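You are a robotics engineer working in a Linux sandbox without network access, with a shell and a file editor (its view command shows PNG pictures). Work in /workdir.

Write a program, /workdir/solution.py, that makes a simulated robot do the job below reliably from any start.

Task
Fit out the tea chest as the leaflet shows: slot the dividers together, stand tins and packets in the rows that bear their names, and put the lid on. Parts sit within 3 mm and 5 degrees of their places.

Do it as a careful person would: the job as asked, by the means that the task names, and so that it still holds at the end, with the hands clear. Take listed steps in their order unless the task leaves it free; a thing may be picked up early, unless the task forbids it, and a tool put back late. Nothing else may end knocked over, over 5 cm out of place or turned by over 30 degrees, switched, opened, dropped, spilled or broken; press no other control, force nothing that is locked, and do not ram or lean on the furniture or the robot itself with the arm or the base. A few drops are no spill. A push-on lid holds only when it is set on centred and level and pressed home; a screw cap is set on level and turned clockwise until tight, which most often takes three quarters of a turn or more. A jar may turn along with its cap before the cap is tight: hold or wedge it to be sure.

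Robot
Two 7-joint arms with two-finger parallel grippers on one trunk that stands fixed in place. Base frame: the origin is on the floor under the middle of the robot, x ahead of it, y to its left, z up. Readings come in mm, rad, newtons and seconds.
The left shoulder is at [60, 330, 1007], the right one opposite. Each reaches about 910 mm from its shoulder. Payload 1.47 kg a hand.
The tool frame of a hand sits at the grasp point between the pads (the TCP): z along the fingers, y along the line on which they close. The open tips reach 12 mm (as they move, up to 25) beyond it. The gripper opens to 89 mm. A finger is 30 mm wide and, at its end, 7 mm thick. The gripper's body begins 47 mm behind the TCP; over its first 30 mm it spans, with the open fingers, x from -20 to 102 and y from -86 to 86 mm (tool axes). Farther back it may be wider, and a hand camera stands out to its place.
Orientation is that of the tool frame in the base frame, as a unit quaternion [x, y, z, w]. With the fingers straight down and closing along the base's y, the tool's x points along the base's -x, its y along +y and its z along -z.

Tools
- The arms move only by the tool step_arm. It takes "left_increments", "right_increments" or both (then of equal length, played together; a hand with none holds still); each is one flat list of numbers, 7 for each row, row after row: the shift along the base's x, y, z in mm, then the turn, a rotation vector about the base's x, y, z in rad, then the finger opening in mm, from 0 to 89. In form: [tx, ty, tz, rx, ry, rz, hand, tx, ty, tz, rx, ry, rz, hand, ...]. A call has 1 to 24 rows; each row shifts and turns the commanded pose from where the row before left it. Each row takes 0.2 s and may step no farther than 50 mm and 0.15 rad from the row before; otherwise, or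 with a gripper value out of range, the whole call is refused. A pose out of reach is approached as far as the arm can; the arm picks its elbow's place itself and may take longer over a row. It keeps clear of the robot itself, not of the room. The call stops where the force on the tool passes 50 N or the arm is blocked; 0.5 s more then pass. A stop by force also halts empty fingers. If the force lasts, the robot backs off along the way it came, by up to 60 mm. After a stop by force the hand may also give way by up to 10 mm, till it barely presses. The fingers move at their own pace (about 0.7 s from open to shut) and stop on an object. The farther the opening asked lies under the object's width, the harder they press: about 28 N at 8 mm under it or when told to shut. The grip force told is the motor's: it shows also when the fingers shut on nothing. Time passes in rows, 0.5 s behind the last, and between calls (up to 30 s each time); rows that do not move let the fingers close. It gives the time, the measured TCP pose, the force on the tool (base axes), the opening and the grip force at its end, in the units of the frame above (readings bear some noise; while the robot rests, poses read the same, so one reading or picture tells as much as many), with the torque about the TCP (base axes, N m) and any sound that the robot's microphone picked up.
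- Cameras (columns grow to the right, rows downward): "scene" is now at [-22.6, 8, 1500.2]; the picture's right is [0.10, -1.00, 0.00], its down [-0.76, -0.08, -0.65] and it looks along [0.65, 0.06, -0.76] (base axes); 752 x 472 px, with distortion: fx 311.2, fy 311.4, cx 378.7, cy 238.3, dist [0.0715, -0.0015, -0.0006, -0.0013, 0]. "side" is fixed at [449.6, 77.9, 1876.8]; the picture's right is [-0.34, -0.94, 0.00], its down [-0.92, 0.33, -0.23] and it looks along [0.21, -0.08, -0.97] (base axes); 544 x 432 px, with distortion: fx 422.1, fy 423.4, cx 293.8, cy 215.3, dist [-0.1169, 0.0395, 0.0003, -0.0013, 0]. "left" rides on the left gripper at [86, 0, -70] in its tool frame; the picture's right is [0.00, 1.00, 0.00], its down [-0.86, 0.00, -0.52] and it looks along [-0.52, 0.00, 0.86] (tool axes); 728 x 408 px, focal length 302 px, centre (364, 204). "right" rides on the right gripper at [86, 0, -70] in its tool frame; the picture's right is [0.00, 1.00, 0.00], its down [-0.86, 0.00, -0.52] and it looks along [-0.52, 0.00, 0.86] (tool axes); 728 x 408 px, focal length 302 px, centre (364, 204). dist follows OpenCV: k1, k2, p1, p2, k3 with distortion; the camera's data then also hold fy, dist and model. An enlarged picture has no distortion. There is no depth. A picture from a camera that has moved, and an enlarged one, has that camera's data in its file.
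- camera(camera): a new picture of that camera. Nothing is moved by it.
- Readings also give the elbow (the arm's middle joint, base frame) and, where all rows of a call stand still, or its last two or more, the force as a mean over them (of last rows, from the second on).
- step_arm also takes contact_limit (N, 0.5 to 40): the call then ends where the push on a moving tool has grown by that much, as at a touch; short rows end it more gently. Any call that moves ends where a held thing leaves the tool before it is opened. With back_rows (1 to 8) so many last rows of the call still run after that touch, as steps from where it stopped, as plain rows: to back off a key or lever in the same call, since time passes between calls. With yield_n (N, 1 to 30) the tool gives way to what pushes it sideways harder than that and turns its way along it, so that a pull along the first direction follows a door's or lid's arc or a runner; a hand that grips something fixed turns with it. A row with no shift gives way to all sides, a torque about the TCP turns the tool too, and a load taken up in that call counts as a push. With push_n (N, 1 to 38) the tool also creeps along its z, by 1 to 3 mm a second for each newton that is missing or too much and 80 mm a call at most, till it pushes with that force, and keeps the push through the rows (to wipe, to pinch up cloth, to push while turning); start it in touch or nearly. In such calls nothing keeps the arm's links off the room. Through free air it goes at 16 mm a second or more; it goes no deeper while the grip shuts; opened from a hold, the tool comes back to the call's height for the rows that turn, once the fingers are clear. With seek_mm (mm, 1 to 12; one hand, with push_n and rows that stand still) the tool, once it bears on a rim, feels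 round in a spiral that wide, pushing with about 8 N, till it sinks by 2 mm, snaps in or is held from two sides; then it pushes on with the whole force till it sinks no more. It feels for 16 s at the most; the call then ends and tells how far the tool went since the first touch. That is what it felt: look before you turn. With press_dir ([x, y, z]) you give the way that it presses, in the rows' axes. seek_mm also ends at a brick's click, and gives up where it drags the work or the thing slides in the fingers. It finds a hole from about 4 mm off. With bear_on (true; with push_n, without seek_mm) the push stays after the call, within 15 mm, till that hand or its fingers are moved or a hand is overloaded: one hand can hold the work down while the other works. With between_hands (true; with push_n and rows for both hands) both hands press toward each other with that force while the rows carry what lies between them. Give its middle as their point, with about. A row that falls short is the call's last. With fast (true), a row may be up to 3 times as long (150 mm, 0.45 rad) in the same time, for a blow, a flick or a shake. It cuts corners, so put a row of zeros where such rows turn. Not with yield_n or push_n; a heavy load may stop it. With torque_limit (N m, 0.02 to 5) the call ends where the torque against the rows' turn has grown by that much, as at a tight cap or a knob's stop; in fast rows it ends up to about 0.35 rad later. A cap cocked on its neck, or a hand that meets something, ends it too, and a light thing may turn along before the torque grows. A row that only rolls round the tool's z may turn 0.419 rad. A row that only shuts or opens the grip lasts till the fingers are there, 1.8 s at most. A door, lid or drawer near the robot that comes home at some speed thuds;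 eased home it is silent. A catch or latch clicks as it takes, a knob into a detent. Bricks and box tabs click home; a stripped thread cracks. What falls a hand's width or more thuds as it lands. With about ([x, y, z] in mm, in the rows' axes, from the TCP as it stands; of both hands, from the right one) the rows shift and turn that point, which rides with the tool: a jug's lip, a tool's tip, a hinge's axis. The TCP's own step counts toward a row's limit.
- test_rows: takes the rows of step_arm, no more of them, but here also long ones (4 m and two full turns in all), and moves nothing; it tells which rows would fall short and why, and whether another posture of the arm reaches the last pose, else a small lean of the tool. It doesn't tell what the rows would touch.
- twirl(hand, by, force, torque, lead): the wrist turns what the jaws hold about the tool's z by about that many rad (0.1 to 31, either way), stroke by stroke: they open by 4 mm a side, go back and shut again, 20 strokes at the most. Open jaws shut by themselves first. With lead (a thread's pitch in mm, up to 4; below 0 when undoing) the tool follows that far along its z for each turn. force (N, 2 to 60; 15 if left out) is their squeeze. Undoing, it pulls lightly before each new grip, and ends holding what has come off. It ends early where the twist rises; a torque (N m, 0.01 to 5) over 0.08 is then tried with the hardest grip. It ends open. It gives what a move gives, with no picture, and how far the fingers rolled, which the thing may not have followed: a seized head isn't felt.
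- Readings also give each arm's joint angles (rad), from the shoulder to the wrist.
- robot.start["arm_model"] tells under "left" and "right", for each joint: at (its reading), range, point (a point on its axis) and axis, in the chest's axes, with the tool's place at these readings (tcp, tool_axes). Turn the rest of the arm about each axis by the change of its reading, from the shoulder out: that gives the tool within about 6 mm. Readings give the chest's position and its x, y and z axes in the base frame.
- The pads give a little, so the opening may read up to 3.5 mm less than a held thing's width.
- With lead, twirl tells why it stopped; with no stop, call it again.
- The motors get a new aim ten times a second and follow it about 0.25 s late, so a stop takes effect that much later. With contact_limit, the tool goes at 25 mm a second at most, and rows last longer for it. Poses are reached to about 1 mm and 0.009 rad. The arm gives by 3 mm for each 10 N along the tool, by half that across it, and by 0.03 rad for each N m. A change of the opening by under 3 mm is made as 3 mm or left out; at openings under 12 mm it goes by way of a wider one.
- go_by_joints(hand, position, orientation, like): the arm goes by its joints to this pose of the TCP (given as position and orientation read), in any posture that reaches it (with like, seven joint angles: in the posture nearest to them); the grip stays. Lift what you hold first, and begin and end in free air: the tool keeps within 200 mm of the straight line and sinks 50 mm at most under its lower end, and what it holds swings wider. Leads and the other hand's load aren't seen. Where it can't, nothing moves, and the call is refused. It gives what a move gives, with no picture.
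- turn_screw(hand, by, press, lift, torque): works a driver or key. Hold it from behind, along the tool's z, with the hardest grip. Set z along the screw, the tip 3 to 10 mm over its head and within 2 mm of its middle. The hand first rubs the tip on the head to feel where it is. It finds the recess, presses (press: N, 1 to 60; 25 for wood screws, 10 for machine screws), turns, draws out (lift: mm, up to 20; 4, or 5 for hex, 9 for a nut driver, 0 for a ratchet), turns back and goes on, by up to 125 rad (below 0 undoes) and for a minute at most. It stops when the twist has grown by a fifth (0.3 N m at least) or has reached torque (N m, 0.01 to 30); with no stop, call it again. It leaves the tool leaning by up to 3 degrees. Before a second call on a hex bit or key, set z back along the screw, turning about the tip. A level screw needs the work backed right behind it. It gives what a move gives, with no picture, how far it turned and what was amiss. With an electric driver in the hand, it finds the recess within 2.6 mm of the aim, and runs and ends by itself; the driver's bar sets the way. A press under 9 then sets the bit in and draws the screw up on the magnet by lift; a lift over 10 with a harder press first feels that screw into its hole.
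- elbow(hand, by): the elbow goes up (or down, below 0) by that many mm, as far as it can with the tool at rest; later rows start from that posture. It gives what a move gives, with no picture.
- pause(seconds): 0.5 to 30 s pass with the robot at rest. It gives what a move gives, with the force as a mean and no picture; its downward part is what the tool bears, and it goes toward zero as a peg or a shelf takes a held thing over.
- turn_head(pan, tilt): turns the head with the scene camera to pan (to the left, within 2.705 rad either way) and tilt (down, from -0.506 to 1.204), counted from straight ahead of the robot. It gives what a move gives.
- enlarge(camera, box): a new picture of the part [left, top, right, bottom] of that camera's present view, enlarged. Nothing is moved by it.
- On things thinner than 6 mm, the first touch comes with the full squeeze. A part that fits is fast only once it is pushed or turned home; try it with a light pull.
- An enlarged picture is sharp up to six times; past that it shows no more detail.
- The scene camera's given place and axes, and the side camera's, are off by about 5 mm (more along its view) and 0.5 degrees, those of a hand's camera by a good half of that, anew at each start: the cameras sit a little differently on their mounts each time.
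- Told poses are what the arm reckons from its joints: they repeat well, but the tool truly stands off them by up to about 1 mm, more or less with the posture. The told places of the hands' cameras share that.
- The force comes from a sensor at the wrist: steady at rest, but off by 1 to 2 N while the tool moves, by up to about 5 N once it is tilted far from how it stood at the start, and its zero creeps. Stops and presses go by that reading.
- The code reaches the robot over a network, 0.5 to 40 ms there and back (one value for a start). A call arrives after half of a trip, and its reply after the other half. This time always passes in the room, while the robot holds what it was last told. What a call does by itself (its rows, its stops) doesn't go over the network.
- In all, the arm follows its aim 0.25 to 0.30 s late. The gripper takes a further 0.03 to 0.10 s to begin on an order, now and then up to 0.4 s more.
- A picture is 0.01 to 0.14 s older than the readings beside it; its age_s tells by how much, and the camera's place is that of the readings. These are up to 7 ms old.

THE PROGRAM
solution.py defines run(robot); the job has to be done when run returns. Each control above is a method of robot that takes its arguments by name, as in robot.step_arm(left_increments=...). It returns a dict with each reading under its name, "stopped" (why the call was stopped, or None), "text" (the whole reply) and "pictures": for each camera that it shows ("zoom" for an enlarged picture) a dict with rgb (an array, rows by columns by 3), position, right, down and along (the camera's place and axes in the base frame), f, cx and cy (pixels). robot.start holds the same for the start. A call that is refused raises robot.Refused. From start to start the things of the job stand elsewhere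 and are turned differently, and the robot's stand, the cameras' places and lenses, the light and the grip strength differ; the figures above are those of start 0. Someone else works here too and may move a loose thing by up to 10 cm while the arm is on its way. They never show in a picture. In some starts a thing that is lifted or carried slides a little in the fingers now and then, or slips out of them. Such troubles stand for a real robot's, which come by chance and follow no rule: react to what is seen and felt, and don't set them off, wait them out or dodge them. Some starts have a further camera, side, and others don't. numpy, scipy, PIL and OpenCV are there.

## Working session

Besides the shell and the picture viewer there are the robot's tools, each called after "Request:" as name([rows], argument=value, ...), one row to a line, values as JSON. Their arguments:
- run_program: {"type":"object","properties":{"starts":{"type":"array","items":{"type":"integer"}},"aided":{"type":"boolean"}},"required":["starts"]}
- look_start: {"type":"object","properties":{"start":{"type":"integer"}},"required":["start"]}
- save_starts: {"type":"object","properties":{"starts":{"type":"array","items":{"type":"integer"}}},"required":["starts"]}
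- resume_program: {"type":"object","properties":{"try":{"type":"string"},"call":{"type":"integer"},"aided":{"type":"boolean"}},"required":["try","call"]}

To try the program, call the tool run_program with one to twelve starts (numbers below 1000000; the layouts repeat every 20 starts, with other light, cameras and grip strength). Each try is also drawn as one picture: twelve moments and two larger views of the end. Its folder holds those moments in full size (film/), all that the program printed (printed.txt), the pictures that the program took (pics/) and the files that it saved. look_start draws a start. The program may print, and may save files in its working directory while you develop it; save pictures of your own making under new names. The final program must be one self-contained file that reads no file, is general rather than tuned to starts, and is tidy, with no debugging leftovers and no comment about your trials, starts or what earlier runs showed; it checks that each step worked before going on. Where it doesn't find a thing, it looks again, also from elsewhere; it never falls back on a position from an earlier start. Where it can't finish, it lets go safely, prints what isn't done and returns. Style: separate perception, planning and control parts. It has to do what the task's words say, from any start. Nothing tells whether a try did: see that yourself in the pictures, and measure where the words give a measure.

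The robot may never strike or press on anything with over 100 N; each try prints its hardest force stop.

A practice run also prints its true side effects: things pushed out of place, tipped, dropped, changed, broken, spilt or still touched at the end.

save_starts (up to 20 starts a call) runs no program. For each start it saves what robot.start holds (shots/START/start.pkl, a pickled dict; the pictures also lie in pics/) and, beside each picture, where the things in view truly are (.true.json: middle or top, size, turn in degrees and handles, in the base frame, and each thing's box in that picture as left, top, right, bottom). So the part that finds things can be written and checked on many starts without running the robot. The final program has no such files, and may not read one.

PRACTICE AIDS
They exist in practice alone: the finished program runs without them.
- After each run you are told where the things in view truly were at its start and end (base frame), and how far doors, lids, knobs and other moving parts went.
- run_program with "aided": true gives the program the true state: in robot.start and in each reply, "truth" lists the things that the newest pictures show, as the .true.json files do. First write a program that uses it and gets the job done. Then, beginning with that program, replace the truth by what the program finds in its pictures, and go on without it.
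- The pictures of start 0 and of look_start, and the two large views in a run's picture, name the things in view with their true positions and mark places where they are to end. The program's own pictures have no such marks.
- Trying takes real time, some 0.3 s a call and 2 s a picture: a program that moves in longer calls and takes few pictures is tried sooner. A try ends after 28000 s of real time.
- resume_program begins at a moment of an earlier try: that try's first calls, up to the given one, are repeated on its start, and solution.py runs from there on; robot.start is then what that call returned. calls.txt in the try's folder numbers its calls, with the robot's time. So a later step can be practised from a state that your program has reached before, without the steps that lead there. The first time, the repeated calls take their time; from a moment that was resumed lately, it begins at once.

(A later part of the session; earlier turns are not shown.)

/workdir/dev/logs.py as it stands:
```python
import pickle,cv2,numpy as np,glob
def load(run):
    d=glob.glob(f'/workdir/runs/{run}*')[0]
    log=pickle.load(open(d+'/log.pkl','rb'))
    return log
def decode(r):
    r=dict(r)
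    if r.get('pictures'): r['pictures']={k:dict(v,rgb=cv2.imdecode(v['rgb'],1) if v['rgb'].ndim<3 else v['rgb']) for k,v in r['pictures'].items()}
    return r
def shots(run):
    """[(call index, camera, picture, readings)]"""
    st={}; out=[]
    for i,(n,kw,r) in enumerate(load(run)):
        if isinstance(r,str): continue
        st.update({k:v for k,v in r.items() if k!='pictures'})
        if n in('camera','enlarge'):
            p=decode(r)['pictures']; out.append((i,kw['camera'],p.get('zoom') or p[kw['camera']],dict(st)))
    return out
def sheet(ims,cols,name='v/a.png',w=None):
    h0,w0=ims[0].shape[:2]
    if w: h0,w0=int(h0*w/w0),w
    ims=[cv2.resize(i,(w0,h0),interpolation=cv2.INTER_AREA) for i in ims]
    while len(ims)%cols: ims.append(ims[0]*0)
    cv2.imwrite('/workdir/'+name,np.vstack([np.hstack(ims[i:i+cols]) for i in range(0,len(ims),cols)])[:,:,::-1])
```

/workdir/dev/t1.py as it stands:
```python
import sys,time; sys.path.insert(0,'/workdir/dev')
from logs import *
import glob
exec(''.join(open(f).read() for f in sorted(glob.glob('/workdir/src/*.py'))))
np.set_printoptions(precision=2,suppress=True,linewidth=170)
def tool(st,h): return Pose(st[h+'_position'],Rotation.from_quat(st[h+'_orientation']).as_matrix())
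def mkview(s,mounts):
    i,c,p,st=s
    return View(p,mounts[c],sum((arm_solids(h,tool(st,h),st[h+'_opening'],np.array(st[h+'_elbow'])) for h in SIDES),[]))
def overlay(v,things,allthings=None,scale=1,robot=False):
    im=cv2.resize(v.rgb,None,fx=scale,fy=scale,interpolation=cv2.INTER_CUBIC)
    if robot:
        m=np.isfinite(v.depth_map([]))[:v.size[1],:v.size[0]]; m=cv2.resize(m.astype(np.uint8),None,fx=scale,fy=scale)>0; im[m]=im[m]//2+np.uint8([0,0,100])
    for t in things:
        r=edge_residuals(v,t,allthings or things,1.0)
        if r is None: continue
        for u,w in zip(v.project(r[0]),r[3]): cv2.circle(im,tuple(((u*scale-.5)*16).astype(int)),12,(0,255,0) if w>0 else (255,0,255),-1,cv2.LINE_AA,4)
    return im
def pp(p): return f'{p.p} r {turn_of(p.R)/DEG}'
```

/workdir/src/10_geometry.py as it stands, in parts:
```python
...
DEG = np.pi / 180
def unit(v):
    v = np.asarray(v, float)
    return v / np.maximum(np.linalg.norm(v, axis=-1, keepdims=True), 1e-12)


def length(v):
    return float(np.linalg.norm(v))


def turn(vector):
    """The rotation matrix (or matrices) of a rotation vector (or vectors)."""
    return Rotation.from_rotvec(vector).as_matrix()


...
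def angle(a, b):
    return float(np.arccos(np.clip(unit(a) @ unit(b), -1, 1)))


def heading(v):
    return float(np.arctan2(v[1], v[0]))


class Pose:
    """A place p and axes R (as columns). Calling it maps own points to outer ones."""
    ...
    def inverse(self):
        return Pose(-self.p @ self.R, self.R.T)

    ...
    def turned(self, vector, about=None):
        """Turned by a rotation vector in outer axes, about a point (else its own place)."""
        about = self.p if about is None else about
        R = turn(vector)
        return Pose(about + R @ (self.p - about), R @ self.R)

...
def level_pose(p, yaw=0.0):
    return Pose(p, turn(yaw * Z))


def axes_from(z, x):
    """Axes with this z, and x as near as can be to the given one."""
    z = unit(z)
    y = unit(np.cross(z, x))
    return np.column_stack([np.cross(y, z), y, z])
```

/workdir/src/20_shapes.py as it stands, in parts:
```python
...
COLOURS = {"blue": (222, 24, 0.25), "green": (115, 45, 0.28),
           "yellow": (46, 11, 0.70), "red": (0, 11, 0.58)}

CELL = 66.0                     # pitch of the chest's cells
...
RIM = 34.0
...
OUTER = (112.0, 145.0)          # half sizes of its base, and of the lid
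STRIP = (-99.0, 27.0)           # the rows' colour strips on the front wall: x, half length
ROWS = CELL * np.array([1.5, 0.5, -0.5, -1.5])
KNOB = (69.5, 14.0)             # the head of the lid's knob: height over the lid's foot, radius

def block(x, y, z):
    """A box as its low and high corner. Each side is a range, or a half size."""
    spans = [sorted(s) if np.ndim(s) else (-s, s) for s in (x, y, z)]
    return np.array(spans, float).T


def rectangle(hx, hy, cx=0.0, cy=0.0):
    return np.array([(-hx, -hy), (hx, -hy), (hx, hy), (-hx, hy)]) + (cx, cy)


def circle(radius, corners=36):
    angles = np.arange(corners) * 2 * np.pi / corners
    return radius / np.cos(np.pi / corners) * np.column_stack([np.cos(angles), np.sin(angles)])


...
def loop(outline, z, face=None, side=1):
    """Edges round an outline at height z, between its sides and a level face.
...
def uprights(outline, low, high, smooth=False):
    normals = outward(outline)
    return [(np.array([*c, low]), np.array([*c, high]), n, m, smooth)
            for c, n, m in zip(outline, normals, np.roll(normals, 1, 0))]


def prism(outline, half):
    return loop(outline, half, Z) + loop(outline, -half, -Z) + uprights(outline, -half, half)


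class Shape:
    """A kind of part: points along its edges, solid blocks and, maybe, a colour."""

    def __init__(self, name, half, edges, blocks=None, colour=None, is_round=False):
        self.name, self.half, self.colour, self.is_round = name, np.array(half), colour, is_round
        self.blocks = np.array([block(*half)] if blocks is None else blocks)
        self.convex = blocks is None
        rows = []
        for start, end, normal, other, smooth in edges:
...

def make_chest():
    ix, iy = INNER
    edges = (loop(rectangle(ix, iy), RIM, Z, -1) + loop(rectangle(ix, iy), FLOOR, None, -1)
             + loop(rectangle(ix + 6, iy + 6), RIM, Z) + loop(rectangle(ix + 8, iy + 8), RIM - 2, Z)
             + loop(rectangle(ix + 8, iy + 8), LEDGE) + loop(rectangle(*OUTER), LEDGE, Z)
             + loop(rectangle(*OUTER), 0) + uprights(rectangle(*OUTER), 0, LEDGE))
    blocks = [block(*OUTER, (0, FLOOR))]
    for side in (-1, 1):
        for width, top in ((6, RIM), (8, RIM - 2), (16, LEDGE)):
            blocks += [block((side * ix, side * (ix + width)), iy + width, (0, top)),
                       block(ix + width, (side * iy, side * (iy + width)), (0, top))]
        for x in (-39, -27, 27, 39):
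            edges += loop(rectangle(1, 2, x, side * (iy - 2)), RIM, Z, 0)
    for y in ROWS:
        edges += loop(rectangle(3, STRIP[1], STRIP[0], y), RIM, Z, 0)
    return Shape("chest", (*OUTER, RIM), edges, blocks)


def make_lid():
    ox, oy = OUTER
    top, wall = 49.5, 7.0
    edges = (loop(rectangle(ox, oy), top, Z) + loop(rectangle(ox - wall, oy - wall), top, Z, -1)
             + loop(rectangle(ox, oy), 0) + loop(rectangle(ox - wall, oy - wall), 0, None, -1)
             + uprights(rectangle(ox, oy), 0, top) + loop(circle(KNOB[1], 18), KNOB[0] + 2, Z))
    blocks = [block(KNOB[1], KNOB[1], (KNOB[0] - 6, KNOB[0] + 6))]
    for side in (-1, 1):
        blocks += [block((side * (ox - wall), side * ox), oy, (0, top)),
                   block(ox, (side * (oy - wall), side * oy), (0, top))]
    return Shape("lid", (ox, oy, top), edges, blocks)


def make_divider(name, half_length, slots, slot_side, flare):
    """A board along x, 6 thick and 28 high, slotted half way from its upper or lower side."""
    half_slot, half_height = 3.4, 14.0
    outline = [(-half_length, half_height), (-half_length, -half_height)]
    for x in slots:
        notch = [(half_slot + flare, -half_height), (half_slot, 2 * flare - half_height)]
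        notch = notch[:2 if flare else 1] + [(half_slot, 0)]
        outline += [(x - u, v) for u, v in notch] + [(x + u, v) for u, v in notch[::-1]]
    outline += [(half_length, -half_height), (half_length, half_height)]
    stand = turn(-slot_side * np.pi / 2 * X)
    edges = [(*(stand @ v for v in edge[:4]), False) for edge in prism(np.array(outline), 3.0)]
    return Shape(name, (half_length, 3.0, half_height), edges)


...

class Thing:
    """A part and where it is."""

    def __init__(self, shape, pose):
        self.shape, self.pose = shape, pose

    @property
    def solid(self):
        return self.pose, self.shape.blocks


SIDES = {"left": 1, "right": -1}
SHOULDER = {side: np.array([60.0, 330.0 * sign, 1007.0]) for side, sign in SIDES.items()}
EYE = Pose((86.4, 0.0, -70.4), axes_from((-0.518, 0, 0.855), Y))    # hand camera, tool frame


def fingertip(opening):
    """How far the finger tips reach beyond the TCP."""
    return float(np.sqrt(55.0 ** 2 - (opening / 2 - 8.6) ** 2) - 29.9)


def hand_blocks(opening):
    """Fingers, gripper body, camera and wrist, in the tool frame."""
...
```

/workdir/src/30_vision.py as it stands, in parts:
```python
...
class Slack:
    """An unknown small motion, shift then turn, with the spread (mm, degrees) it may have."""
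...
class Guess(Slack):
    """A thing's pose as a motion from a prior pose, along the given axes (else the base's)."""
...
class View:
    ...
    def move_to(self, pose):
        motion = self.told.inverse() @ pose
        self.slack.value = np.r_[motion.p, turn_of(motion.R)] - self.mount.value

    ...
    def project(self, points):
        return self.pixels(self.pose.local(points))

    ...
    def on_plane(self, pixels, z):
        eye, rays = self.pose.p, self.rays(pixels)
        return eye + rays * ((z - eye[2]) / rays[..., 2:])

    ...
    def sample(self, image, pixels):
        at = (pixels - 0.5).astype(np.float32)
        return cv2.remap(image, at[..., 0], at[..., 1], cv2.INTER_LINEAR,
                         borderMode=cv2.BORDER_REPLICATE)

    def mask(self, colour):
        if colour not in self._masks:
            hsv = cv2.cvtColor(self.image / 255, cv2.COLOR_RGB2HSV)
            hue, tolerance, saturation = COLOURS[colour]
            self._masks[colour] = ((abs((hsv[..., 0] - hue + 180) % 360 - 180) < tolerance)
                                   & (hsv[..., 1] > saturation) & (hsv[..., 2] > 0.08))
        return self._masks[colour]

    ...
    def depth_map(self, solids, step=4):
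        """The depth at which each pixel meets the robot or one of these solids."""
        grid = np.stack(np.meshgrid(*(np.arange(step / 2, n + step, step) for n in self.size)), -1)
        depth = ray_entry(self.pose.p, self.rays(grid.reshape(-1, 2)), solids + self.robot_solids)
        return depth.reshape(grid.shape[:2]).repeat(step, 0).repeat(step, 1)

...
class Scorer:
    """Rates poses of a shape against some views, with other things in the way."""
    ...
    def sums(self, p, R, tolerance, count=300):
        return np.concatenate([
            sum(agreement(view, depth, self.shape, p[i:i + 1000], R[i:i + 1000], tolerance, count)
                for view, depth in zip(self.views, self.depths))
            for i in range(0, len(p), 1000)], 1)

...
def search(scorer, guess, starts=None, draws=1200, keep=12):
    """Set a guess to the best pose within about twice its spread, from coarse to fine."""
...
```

View /workdir/v/a.png

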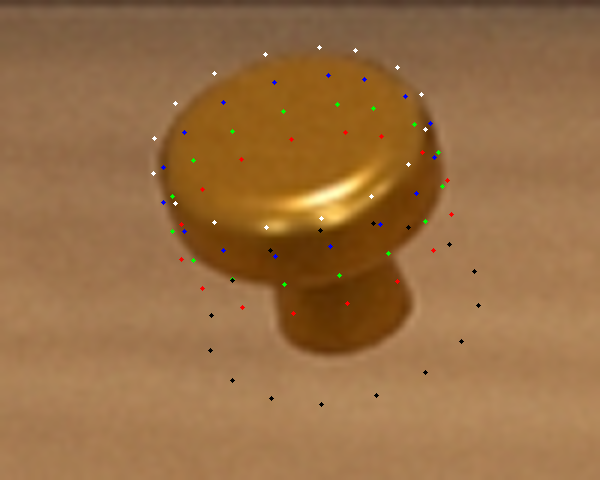

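```bash
cd /workdir && python3 - <<'E'
import re
s=open('src/20_shapes.py').read()
s=s.replace('''           "yellow": (46, 11, 0.70), "red": (0, 11, 0.58)}''','''           "yellow": (46, 11, 0.70), "red": (0, 11, 0.58),
           "pale wood": (35, 9, 0.30), "red wood": (18, 9, 0.45)}''')
s=s.replace("KNOB = (69.5, 14.0) ","KNOB = (70.0, 13.5) ")
a=s.index('class Shape:'); b=s.index('def make_chest')
s=s[:a]+'''def box_surface(box, spacing, share=1.0):
    """Points on the faces of a box, and their normals."""
    middle, half = box.mean(0), (box[1] - box[0]) / 2
    ticks = [np.linspace(-share * h, share * h, int(np.ceil(2 * h / spacing)) + 1) for h in half]
    faces = [(middle + point, side * np.eye(3)[k]) for k in range(3) for side in (-1, 1)
             for point in itertools.product(*ticks[:k], [side * half[k]], *ticks[k + 1:])]
    return tuple(map(np.array, zip(*faces)))


class Shape:
    """A kind of part: points along its edges, solid blocks and, maybe, a coloured skin."""

    def __init__(self, name, half, edges, blocks=None, colour=None, is_round=False):
        self.name, self.half, self.colour, self.is_round = name, np.array(half), colour, is_round
        self.blocks = np.array([block(*half)] if blocks is None else blocks)
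        self.convex = blocks is None
        self.radius = length(self.half)
        self.corners = np.array(list(itertools.product(
            *zip(self.blocks[:, 0].min(0), self.blocks[:, 1].max(0)))))
        rows = []
        for start, end, normal, other, smooth in edges:
            size = length(end - start)
            count = max(1, round(size / (10 if smooth else np.clip(size / 35, 2.5, 6.0))))
            rows += [(start + (end - start) * (i + 0.5) / count, unit(end - start),
                      normal, other, smooth) for i in range(count)]
        rows = [rows[i] for i in np.random.default_rng(0).permutation(len(rows))]
        self.points, self.along, self.normal, self.other, self.smooth = map(np.array, zip(*rows))
        if is_round:
            ring = np.column_stack([unit(circle(1, 12)), np.zeros(12)])
            self.skin = np.concatenate([ring * 23 + h * half[2] * Z for h in (-0.3, 0.45, 0.75)]
                                       + [ring * r + half[2] * Z for r in (11, 17)])
            self.skin_normal = np.concatenate([ring] * 3 + [np.tile(Z, (24, 1))])
        elif colour:
            self.skin, self.skin_normal = box_surface(block(*half), 16, 0.75)


'''+s[b:]
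a=s.index('def make_divider'); b=s.index('class Thing')
s=s[:a]+'''def make_divider(name, colour, half_length, slots, slot_side, flare):
    """A board along x, 6 thick and 28 high, slotted half way from its upper or lower side."""
    half_slot, half_height = 3.4, 14.0
    outline = [(-half_length, half_height), (-half_length, -half_height)]
    for x in slots:
        notch = [(half_slot + flare, -half_height), (half_slot, 2 * flare - half_height)]
        notch = notch[:2 if flare else 1] + [(half_slot, 0)]
        outline += [(x - u, v) for u, v in notch] + [(x + u, v) for u, v in notch[::-1]]
    outline += [(half_length, -half_height), (half_length, half_height)]
    stand = turn(-slot_side * np.pi / 2 * X)
    edges = [(*(stand @ v for v in edge[:4]), False) for edge in prism(np.array(outline), 3.0)]
    ends = [-half_length, *(x + s * half_slot for x in slots for s in (-1, 1)), half_length]
    blocks = [block(half_length, 3, (0, -slot_side * half_height))]
    blocks += [block(span, 3, half_height) for span in zip(ends[::2], ends[1::2])]
    return Shape(name, (half_length, 3.0, half_height), edges, blocks, colour)


def band(outline, half_height):
    """The edges of the printed band near the foot of a tin or packet."""
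    return loop(outline, -0.64 * half_height) + loop(outline, -0.44 * half_height)


def make_tin(name, colour, height):
    top, rim, body = height / 2, circle(23.4), circle(23.0)
    edges = (loop(rim, top - 0.5, Z) + loop(circle(19.9), top, Z, 0) + loop(rim, 0.7 - top, -Z)
             + uprights(body, -top, top, smooth=True) + band(body, top))
    return Shape(name, (23.5, 23.5, top), edges, colour=colour, is_round=True)


def make_packet(name, colour):
    edges = prism(rectangle(21.7, 21.7), 24.7) + band(rectangle(22, 22), 25)
    return Shape(name, (22.0, 22.0, 25.0), edges, colour=colour)


CHEST = make_chest()
LID = make_lid()
LONG = make_divider("long divider", "pale wood", 128.5, (-CELL, 0, CELL), 1, 1.6)
SHORT = make_divider("short divider", "red wood", 95.2, (-CELL / 2, CELL / 2), -1, 0)
HOLDER = Shape("holder", (7.0, 9.6, 5.0), prism(rectangle(7, 9.6), 5),
               [block(7, (3.6, 9.6), 5), block(7, (-9.6, -3.6), 5)])
GOODS = (make_tin("milk tin", "blue", 48), make_tin("cocoa tin", "green", 52),
         make_packet("tea packet", "yellow"), make_packet("sugar packet", "red"))
DIVIDERS = (LONG, SHORT)
KIT = {LID: 1, LONG: 2, SHORT: 3, **dict.fromkeys(GOODS, 3)}


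'''+s[b:]
s=s.replace(" + uprights(rectangle(ox, oy), 0, top) + loop(circle(KNOB[1], 18), KNOB[0] + 2, Z))"," + uprights(rectangle(ox, oy), 0, top))")
s=s.replace("blocks = [block(KNOB[1], KNOB[1], (KNOB[0] - 6, KNOB[0] + 6))]","blocks = [block(KNOB[1], KNOB[1], (KNOB[0] - 5, KNOB[0] + 5))]")
s=s.replace('''        return self.pose, self.shape.blocks
''','''        return self.pose, self.shape.blocks

    @property
    def corners(self):
        return self.pose(self.shape.corners)

    def distance(self, points):
        """From each point to the thing; below zero inside it."""
        local, blocks = self.pose.local(points), self.shape.blocks
        if self.shape.is_round:
            local = np.column_stack([np.hypot(*local.T[:2]), 0 * local[:, 1], local[:, 2]])
        out = np.maximum(blocks[:, None, 0] - local, local - blocks[:, None, 1])
        return (np.linalg.norm(np.maximum(out, 0), axis=2) + np.minimum(out.max(2), 0)).min(0)
''')
open('src/20_shapes.py','w').write(s)
E
cat > src/40_world.py <<'E'

# ======================================================================================
# Perception II: finding the parts and keeping track of them
# ======================================================================================

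SEEN = 0.42                     # the least score at which a thing counts as seen


def attitude_set(shape, any_way_up):
    """Ways a shape may rest, before any turn about the vertical."""
    quarters = (0, 1, 2, 3) if any_way_up and shape is not LID else (0,)
    return [turn(k * np.pi / 2 * X) for k in quarters if not (shape in GOODS and k == 3)]


def rest_height(shape, attitude):
    return -(shape.corners @ attitude[2]).min()


def line_candidates(view, shape, floors, any_way_up):
    """Poses that lay an upper edge of the shape along a straight line of the picture."""
    found = []
    grey = cv2.cvtColor(view.rgb, cv2.COLOR_RGB2GRAY)
    lines = cv2.createLineSegmentDetector().detect(grey)[0]
    lines = np.zeros((0, 2, 2)) if lines is None else lines.reshape(-1, 2, 2) + 0.5
    for attitude, floor in itertools.product(attitude_set(shape, any_way_up), floors):
        half = abs(attitude) @ shape.half
        z = floor + rest_height(shape, attitude)
        for a, b in view.on_plane(lines, z + half[2]):
            size, along = length(b - a), unit(b - a)
            for k in (0, 1):
                if not 45 < size < 2 * half[k] + 8:
                    continue
                R = turn((heading(along) - k * np.pi / 2) * Z) @ attitude
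                play = max(half[k] - size / 2, 0)
                for slide in np.linspace(-play, play, int(play / 3) + 2):
                    for side in (-1, 1):
                        p = (a + b) / 2 + slide * along + side * half[1 - k] * np.cross(Z, along)
                        found.append(((p[0], p[1], z), R))
    return found


def colour_candidates(view, shape, floors, any_way_up, known):
    """Poses that put the shape on patches of its colour which no known thing explains."""
    width, height = view.size
    taken = np.isfinite(view.depth_map([t.solid for t in known if t.shape in GOODS]))
    free = np.float32(view.mask(shape.colour) & ~taken[:height, :width])
    scale = view.f / length(view.on_plane(view.size / 2, floors[0]) - view.pose.p)
    step = max(2, int(6 * scale))
    dense = cv2.blur(free, (5 * step, 5 * step))[::step, ::step]
    pixels = np.argwhere(dense > 0.4)[:, ::-1] * step + 0.5
    found = []
    for attitude in attitude_set(shape, any_way_up):
        standing = abs(attitude[2, 2]) > 0.5
        yaws = range(0, (1 if shape.is_round else 90) if standing else 360, 18 if standing else 30)
        turns = [turn(yaw * DEG * Z) @ attitude for yaw in yaws]
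        for floor in floors:
            found += itertools.product(view.on_plane(pixels, floor + rest_height(shape, attitude)), turns)
    return found


def best_apart(p, R, scores, count, apart):
    """The best poses, no two of them nearer than a distance unless turned otherwise."""
    chosen = []
    for i in np.argsort(-scores)[:60 * count]:
        if all(length(p[i] - p[k]) > apart or R[i][:, 2] @ R[k][:, 2] < 0.7 for k in chosen):
            chosen.append(i)
    return [Pose(p[i], R[i]) for i in chosen[:count]]


def find_chest(view):
    """The chest, from the four colour strips in a line on its front wall; or None."""
    strips = []
    for colour in (shape.colour for shape in GOODS):
        count, labels = cv2.connectedComponents(np.uint8(view.mask(colour)))
        for label in range(1, count):
            pixels = np.argwhere(labels == label)[:, ::-1] + 0.5
            if len(pixels) >= 12:
                thin, wide = np.sqrt(np.linalg.eigvalsh(np.cov(pixels.T)) + 0.05)
                if wide > 3 * thin and wide > 3:
                    strips.append((colour, pixels.mean(0), wide * np.sqrt(12)))
    best, best_score = None, SEEN
    for (colour, a, size), (other, b, _) in itertools.permutations(strips, 2):
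        if colour == other or not 0.9 < length(b - a) / size < 1.7:
            continue
        for apart in (2, 3):
            for _, c, _ in strips:
                if length(a + apart * (b - a) - c) < 0.2 * size:
                    chest, score = chest_at_strips(view, a, c, apart)
                    if score > best_score:
                        best, best_score = chest, score
    return best


def chest_at_strips(view, first, later, apart):
    """The best chest for two strips that lie so many rows apart, and its score."""
    eye = view.pose.p
    a, b = view.on_plane(np.array([first, later]), eye[2] - 1) - eye
    a, b = eye + np.array([a, b]) * apart * CELL / length(b - a)
    R = turn((heading(a - b) - np.pi / 2) * Z)
    scorer, results = Scorer([view], CHEST, []), []
    for row in ROWS[:len(ROWS) - apart]:
        chest = Thing(CHEST, Pose(a - R @ (STRIP[0], row, RIM), R))
        guess = Guess(chest, (2, 2, 12), (0, 0, 1), axes_from(a - eye, X))
        guess.sigma[3:] = 0.5 * DEG
        search(scorer, guess, draws=300)
        results.append((chest, scorer.of(chest.pose)))
    chest, score = max(results, key=lambda result: result[1])
    return Thing(CHEST, level_pose(chest.pose.p, heading(chest.pose.x))), score


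def read_word(view, thing):
    """Turn a tin's or packet's frame about its axis so that the word on top runs along -y."""
    top = thing.pose @ Pose(thing.shape.half[2] * Z)
    ticks = np.linspace(18, -18, 73)
    x, y = np.meshgrid(ticks, ticks, indexing="ij")
    pixels = view.project(top(np.stack([x, y, 0 * x], -1)))
    if not view.inside(pixels).all() or angle(top.z, view.pose.p - top.p) > 60 * DEG:
        return
    face = view.sample(view.image, pixels)
    ink = np.linalg.norm(face - np.median(face, (0, 1)), axis=2) * (np.hypot(x, y) < 17.5)
    word = np.zeros((60, 260), np.uint8)
    cv2.putText(word, thing.shape.name.split()[0].upper(), (8, 50), cv2.FONT_HERSHEY_SIMPLEX, 1.8, 255, 8)
    left, upper, width, height = cv2.boundingRect(word)
    word = word[upper:upper + height, left:left + width]
    inked = np.argwhere(ink > 0.5 * np.percentile(ink, 97)) - 36.0
    spread, directions = np.linalg.eigh(inked.T @ inked / len(inked))
    if spread[1] < 3 * spread[0]:
        return
    size = np.clip(np.rint(np.sqrt(spread[::-1]) * (3.5, 3.3)), 4, 72).astype(int)
    word = np.float32(cv2.resize(word, tuple(size), interpolation=cv2.INTER_AREA))
    slant = np.degrees(np.arctan2(*directions[:, 1]))
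    matches = {}
    for degrees in (slant + half + fine for half in (0, 180) for fine in range(-6, 7, 2)):
        upright = cv2.warpAffine(np.float32(ink), cv2.getRotationMatrix2D((36, 36), degrees, 1), (73, 73))
        matches[degrees] = cv2.matchTemplate(upright, word, cv2.TM_CCOEFF_NORMED).max()
    degrees = max(matches, key=matches.get)
    if not thing.shape.is_round:
        degrees = 90 * round(degrees / 90)
    thing.pose = thing.pose.turned(-degrees * DEG * thing.pose.z)


class World:
    """What is known of the chest and the parts round it."""

    def __init__(self, chest):
        self.chest, self.things, self.rows = chest, [chest], None
        self.table = chest.pose.p[2]

    def besides(self, thing):
        return [other for other in self.things if other is not thing]

    def of_kind(self, shape):
        return [thing for thing in self.things if thing.shape is shape]

    def missing(self):
        return [shape for shape, count in KIT.items() for _ in range(count - len(self.of_kind(shape)))]

    def in_chest(self, thing):
        return bool((abs(self.chest.pose.local(thing.pose.p)[:2]) < OUTER).all())

    def score(self, views, thing):
        return Scorer(views, thing.shape, self.besides(thing)).of(thing.pose)

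    def shows(self, views, thing):
        """The share of a thing's edge points that these views can show, summed over them."""
        scorer = Scorer(views, thing.shape, self.besides(thing))
        return scorer.sums(thing.pose.p[None], thing.pose.R[None], 1.0)[1, 0] / min(300, len(thing.shape.points))

    def calibrate(self, views):
        """Place the chest and correct the cameras' mounts, from views that all show the chest."""
        used = []
        for view in views:
            seen = Thing(CHEST, self.chest.pose)
            guess, scorer = Guess(seen, 11, (0, 0, 1.2)), Scorer([view], CHEST, [])
            search(scorer, guess, draws=3000)
            fit([view], [guess], [seen])
            if scorer.of(seen.pose) > SEEN:
                view.move_to(self.chest.pose @ seen.pose.inverse() @ view.pose)
                view.slack.sigma = Slack(0.35, 0.03).sigma
                used.append(view)
        mounts = list({id(view.mount): view.mount for view in used}.values())
        fit(used, [Guess(self.chest, 20, (0, 0, 3))], [self.chest], mounts, (1.5, 1.5, 1.2, 1, 0.8, 0.6, 0.6))
        self.table = self.chest.pose.p[2]
        return used

    def read_rows(self, view):
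        """Which goods each row is marked for."""
        along = np.linspace(-0.8, 0.8, 9) * STRIP[1]
        pixels = view.project(self.chest.pose([[(STRIP[0], y + d, RIM) for d in along] for y in ROWS]))
        share = {shape: view.sample(np.float32(view.mask(shape.colour)), pixels).mean(1) for shape in GOODS}
        self.rows = max(itertools.permutations(GOODS),
                        key=lambda order: sum(share[shape][i] for i, shape in enumerate(order)))

    def resting_guess(self, thing, shift, turning):
        """A guess for a thing that is not held: level things only slide and turn."""
        if thing.pose.z[2] > np.cos(1 * DEG):
            return Guess(thing, (shift, shift, 0.3), (0, 0, 0 if thing.shape.is_round else turning))
        return self.free_guess(thing, shift, turning)

    @staticmethod
    def free_guess(thing, shift, turning):
        own = (3 * turning if thing.shape in DIVIDERS else turning, turning,
               0 if thing.shape.is_round else turning)
        return Guess(thing, shift, own, thing.pose.R)

    def track(self, views, guess, anchored=False):
        """Find a thing near its known pose; where it is not seen the pose stays as it was.

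        Anchored, the chest is fitted along with it, so the two agree closely.
        """
        thing = guess.thing
        scorer = Scorer(views, thing.shape, self.besides(thing))
        search(scorer, guess, draws=1500 if thing.shape in DIVIDERS else 600)
        before = self.chest.pose
        guesses = [guess]
        if anchored and thing is not self.chest:
            guesses.append(Guess(self.chest, (1, 1, 0.5), (0, 0, 0.2)))
        fit(views, guesses, self.things + [thing] * (thing not in self.things))
        score = scorer.of(thing.pose)
        if score < SEEN:
            thing.pose, self.chest.pose = guess.prior, before
        return score

    def track_chest(self, views, carried=None, shift=2.0):
        """Follow the chest, and with it what stands in it."""
        before = self.chest.pose
        inside = [t for t in self.things if t is not carried and t.shape in KIT and self.in_chest(t)]
        score = self.track(views, Guess(self.chest, (shift, shift, 0.6), (0, 0, shift / 4)))
        for thing in inside:
            thing.pose = self.chest.pose @ before.inverse() @ thing.pose
        return score

    def overlaps(self, thing):
        points = thing.pose(thing.shape.points[:150] * 0.9)
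        return any((other.distance(points) < -1).mean() > 0.08 or
                   (thing.distance(other.pose(other.shape.points[:300])) < -1).mean() > 0.08
                   for other in self.besides(thing) if other.shape is not HOLDER)

    def candidates(self, views, shape, any_way_up, count):
        """Likely poses of a shape anywhere in these views, best first."""
        floors = [self.table]
        if any_way_up:
            floors += [self.table + 18, self.table + RIM + 2] + [self.table + 52] * (shape not in DIVIDERS)
        found = []
        for view in views:
            found += (colour_candidates(view, shape, floors, any_way_up, self.things) if shape in GOODS
                      else line_candidates(view, shape, floors, any_way_up))
        if not found:
            return []
        p, R = map(np.array, zip(*found))
        scores = Scorer(views, shape, self.things)(p, R, 4.0, 120)
        return best_apart(p, R, scores, count, 14 if shape in DIVIDERS else 22)

    def find_standing(self, views, shape):
        """Add the missing things of a kind that stand upright on the table."""
        wanted = self.missing().count(shape)
        rated = []
        for pose in self.candidates(views, shape, False, 2 * wanted + 3) if wanted else []:
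            thing = Thing(shape, pose)
            guess = self.resting_guess(thing, 3.5, 7 if shape in GOODS else 0.8)
            guess.sigma[2] = 1e-6
            rated.append((self.track(views, guess), thing))
        for score, thing in sorted(rated, key=lambda pair: -pair[0]):
            if score > SEEN + 0.05 and shape in self.missing() and not self.overlaps(thing):
                self.things.append(thing)

    def add_holders(self):
        """The blocks between which the dividers stand at first."""
        for thing in [t for t in self.things if t.shape in DIVIDERS and not self.in_chest(t)]:
            x = thing.shape.half[0] - 27
            self.things += [Thing(HOLDER, thing.pose @ Pose((side * x, 0, -9))) for side in (-1, 1)]

E
cat > dev/t4.py <<'E'
exec(open('/workdir/dev/t1.py').read())
S=shots('006')
mounts={'scene':Slack(6,.6),'left':Slack(3,.35),'right':Slack(3,.35)}
V={k:mkview(S[k],mounts) for k in(1,2,3,4,5,6,7,8,9,10,11,12,13,14,15,16,17,18)}
for k in(1,11,2):
    t0=time.time(); c=find_chest(V[k]); print(k,c and pp(c.pose),time.time()-t0)
W=World(c); t0=time.time(); print(len(W.calibrate([V[k] for k in(4,11,12,14,15)])),pp(c.pose),time.time()-t0)
W.read_rows(V[4]); print([s.name for s in W.rows])
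T=[V[3],V[4],V[5]]
tr=W.track
def track(*a,**k):
    s=tr(*a,**k); print(f'{s:.2f}',end=' '); return s
W.track=track
for s in KIT:
    t0=time.time(); W.find_standing(T,s); print(s.name,round(time.time()-t0,1))
for t in W.things[1:]:
    if t.shape in GOODS:
        read_word(V[5],t); a=heading(t.pose.x)/DEG; t.pose=t.pose.turned(Z*np.pi/2); read_word(V[6],t)
    else: a=0
    print(t.shape.name,pp(t.pose),round(W.score(T,t),2),round(a,1))
E
python3 dev/t4.py
```

```text
1 None 0.04911184310913086
11 None 0.03771710395812988
2 [673.86  23.15 722.81] r [ 0.    0.   -0.32] 0.6592276096343994
5 [669.24  40.   727.8 ] r [-0.   -0.   -0.02] 1.4113185405731201
['milk tin', 'cocoa tin', 'tea packet', 'sugar packet']
0.63 0.48 0.35 0.34 0.30 lid 1.5
0.85 0.79 0.71 0.63 0.59 0.69 0.71 long divider 3.0
0.79 0.77 0.80 0.74 0.76 0.52 0.52 0.72 0.67 short divider 3.0
0.74 0.71 0.66 0.26 0.29 0.33 0.27 0.20 0.27 milk tin 1.4
0.73 0.74 0.70 0.35 0.32 0.37 0.34 0.35 0.31 cocoa tin 1.3
0.74 0.62 0.64 0.50 0.49 0.42 0.44 0.41 0.31 tea packet 1.6
0.62 0.64 0.67 0.45 0.36 0.33 0.37 0.42 0.34 sugar packet 1.5
lid [769.62 351.87 727.8 ] r [ -0.    -0.   179.99] 0.63 0
long divider [819.52  39.78 741.8 ] r [-0. -0. 90.] 0.84 0
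long divider [859.37  39.85 741.8 ] r [-0.   -0.   89.94] 0.79 0
short divider [594.73 345.23 741.8 ] r [  0.    -0.   -89.95] 0.79 0
short divider [630.71 345.22 741.8 ] r [  0.    -0.   -90.01] 0.79 0
short divider [558.23 345.05 741.8 ] r [ -0.     0.   -89.99] 0.77 0
milk tin [ 599.41 -160.27  751.8 ] r [ 0.   -0.   -1.29] 0.74 -2.4
milk tin [ 769.66 -160.34  751.8 ] r [-0.  -0.  89.5] 0.73 -0.5
milk tin [ 684.5  -312.43  751.8 ] r [ 0. -0. -0.] 0.67 -0.7
cocoa tin [ 684.4  -388.48  753.8 ] r [-0.   -0.    0.29] 0.74 -0.1
cocoa tin [ 599.35 -236.36  753.8 ] r [-0.   -0.   89.71] 0.72 -0.3
cocoa tin [ 769.75 -236.42  753.8 ] r [-0.   -0.   89.59] 0.71 -0.4
tea packet [ 598.85 -312.06  752.8 ] r [ 0.   -0.    0.04] 0.74 0.0
tea packet [ 769.14 -312.16  752.8 ] r [ 0.  -0.  89.8] 0.64 -0.2
tea packet [ 684.   -160.09  752.8 ] r [ 0.    0.   -0.28] 0.62 -0.3
sugar packet [ 598.79 -388.04  752.8 ] r [0.   0.   0.03] 0.67 0.0
sugar packet [ 768.98 -388.14  752.8 ] r [ 0.   -0.   89.54] 0.64 -0.5
sugar packet [ 684.08 -236.07  752.8 ] r [ 0.   -0.   89.91] 0.62 -0.1
```

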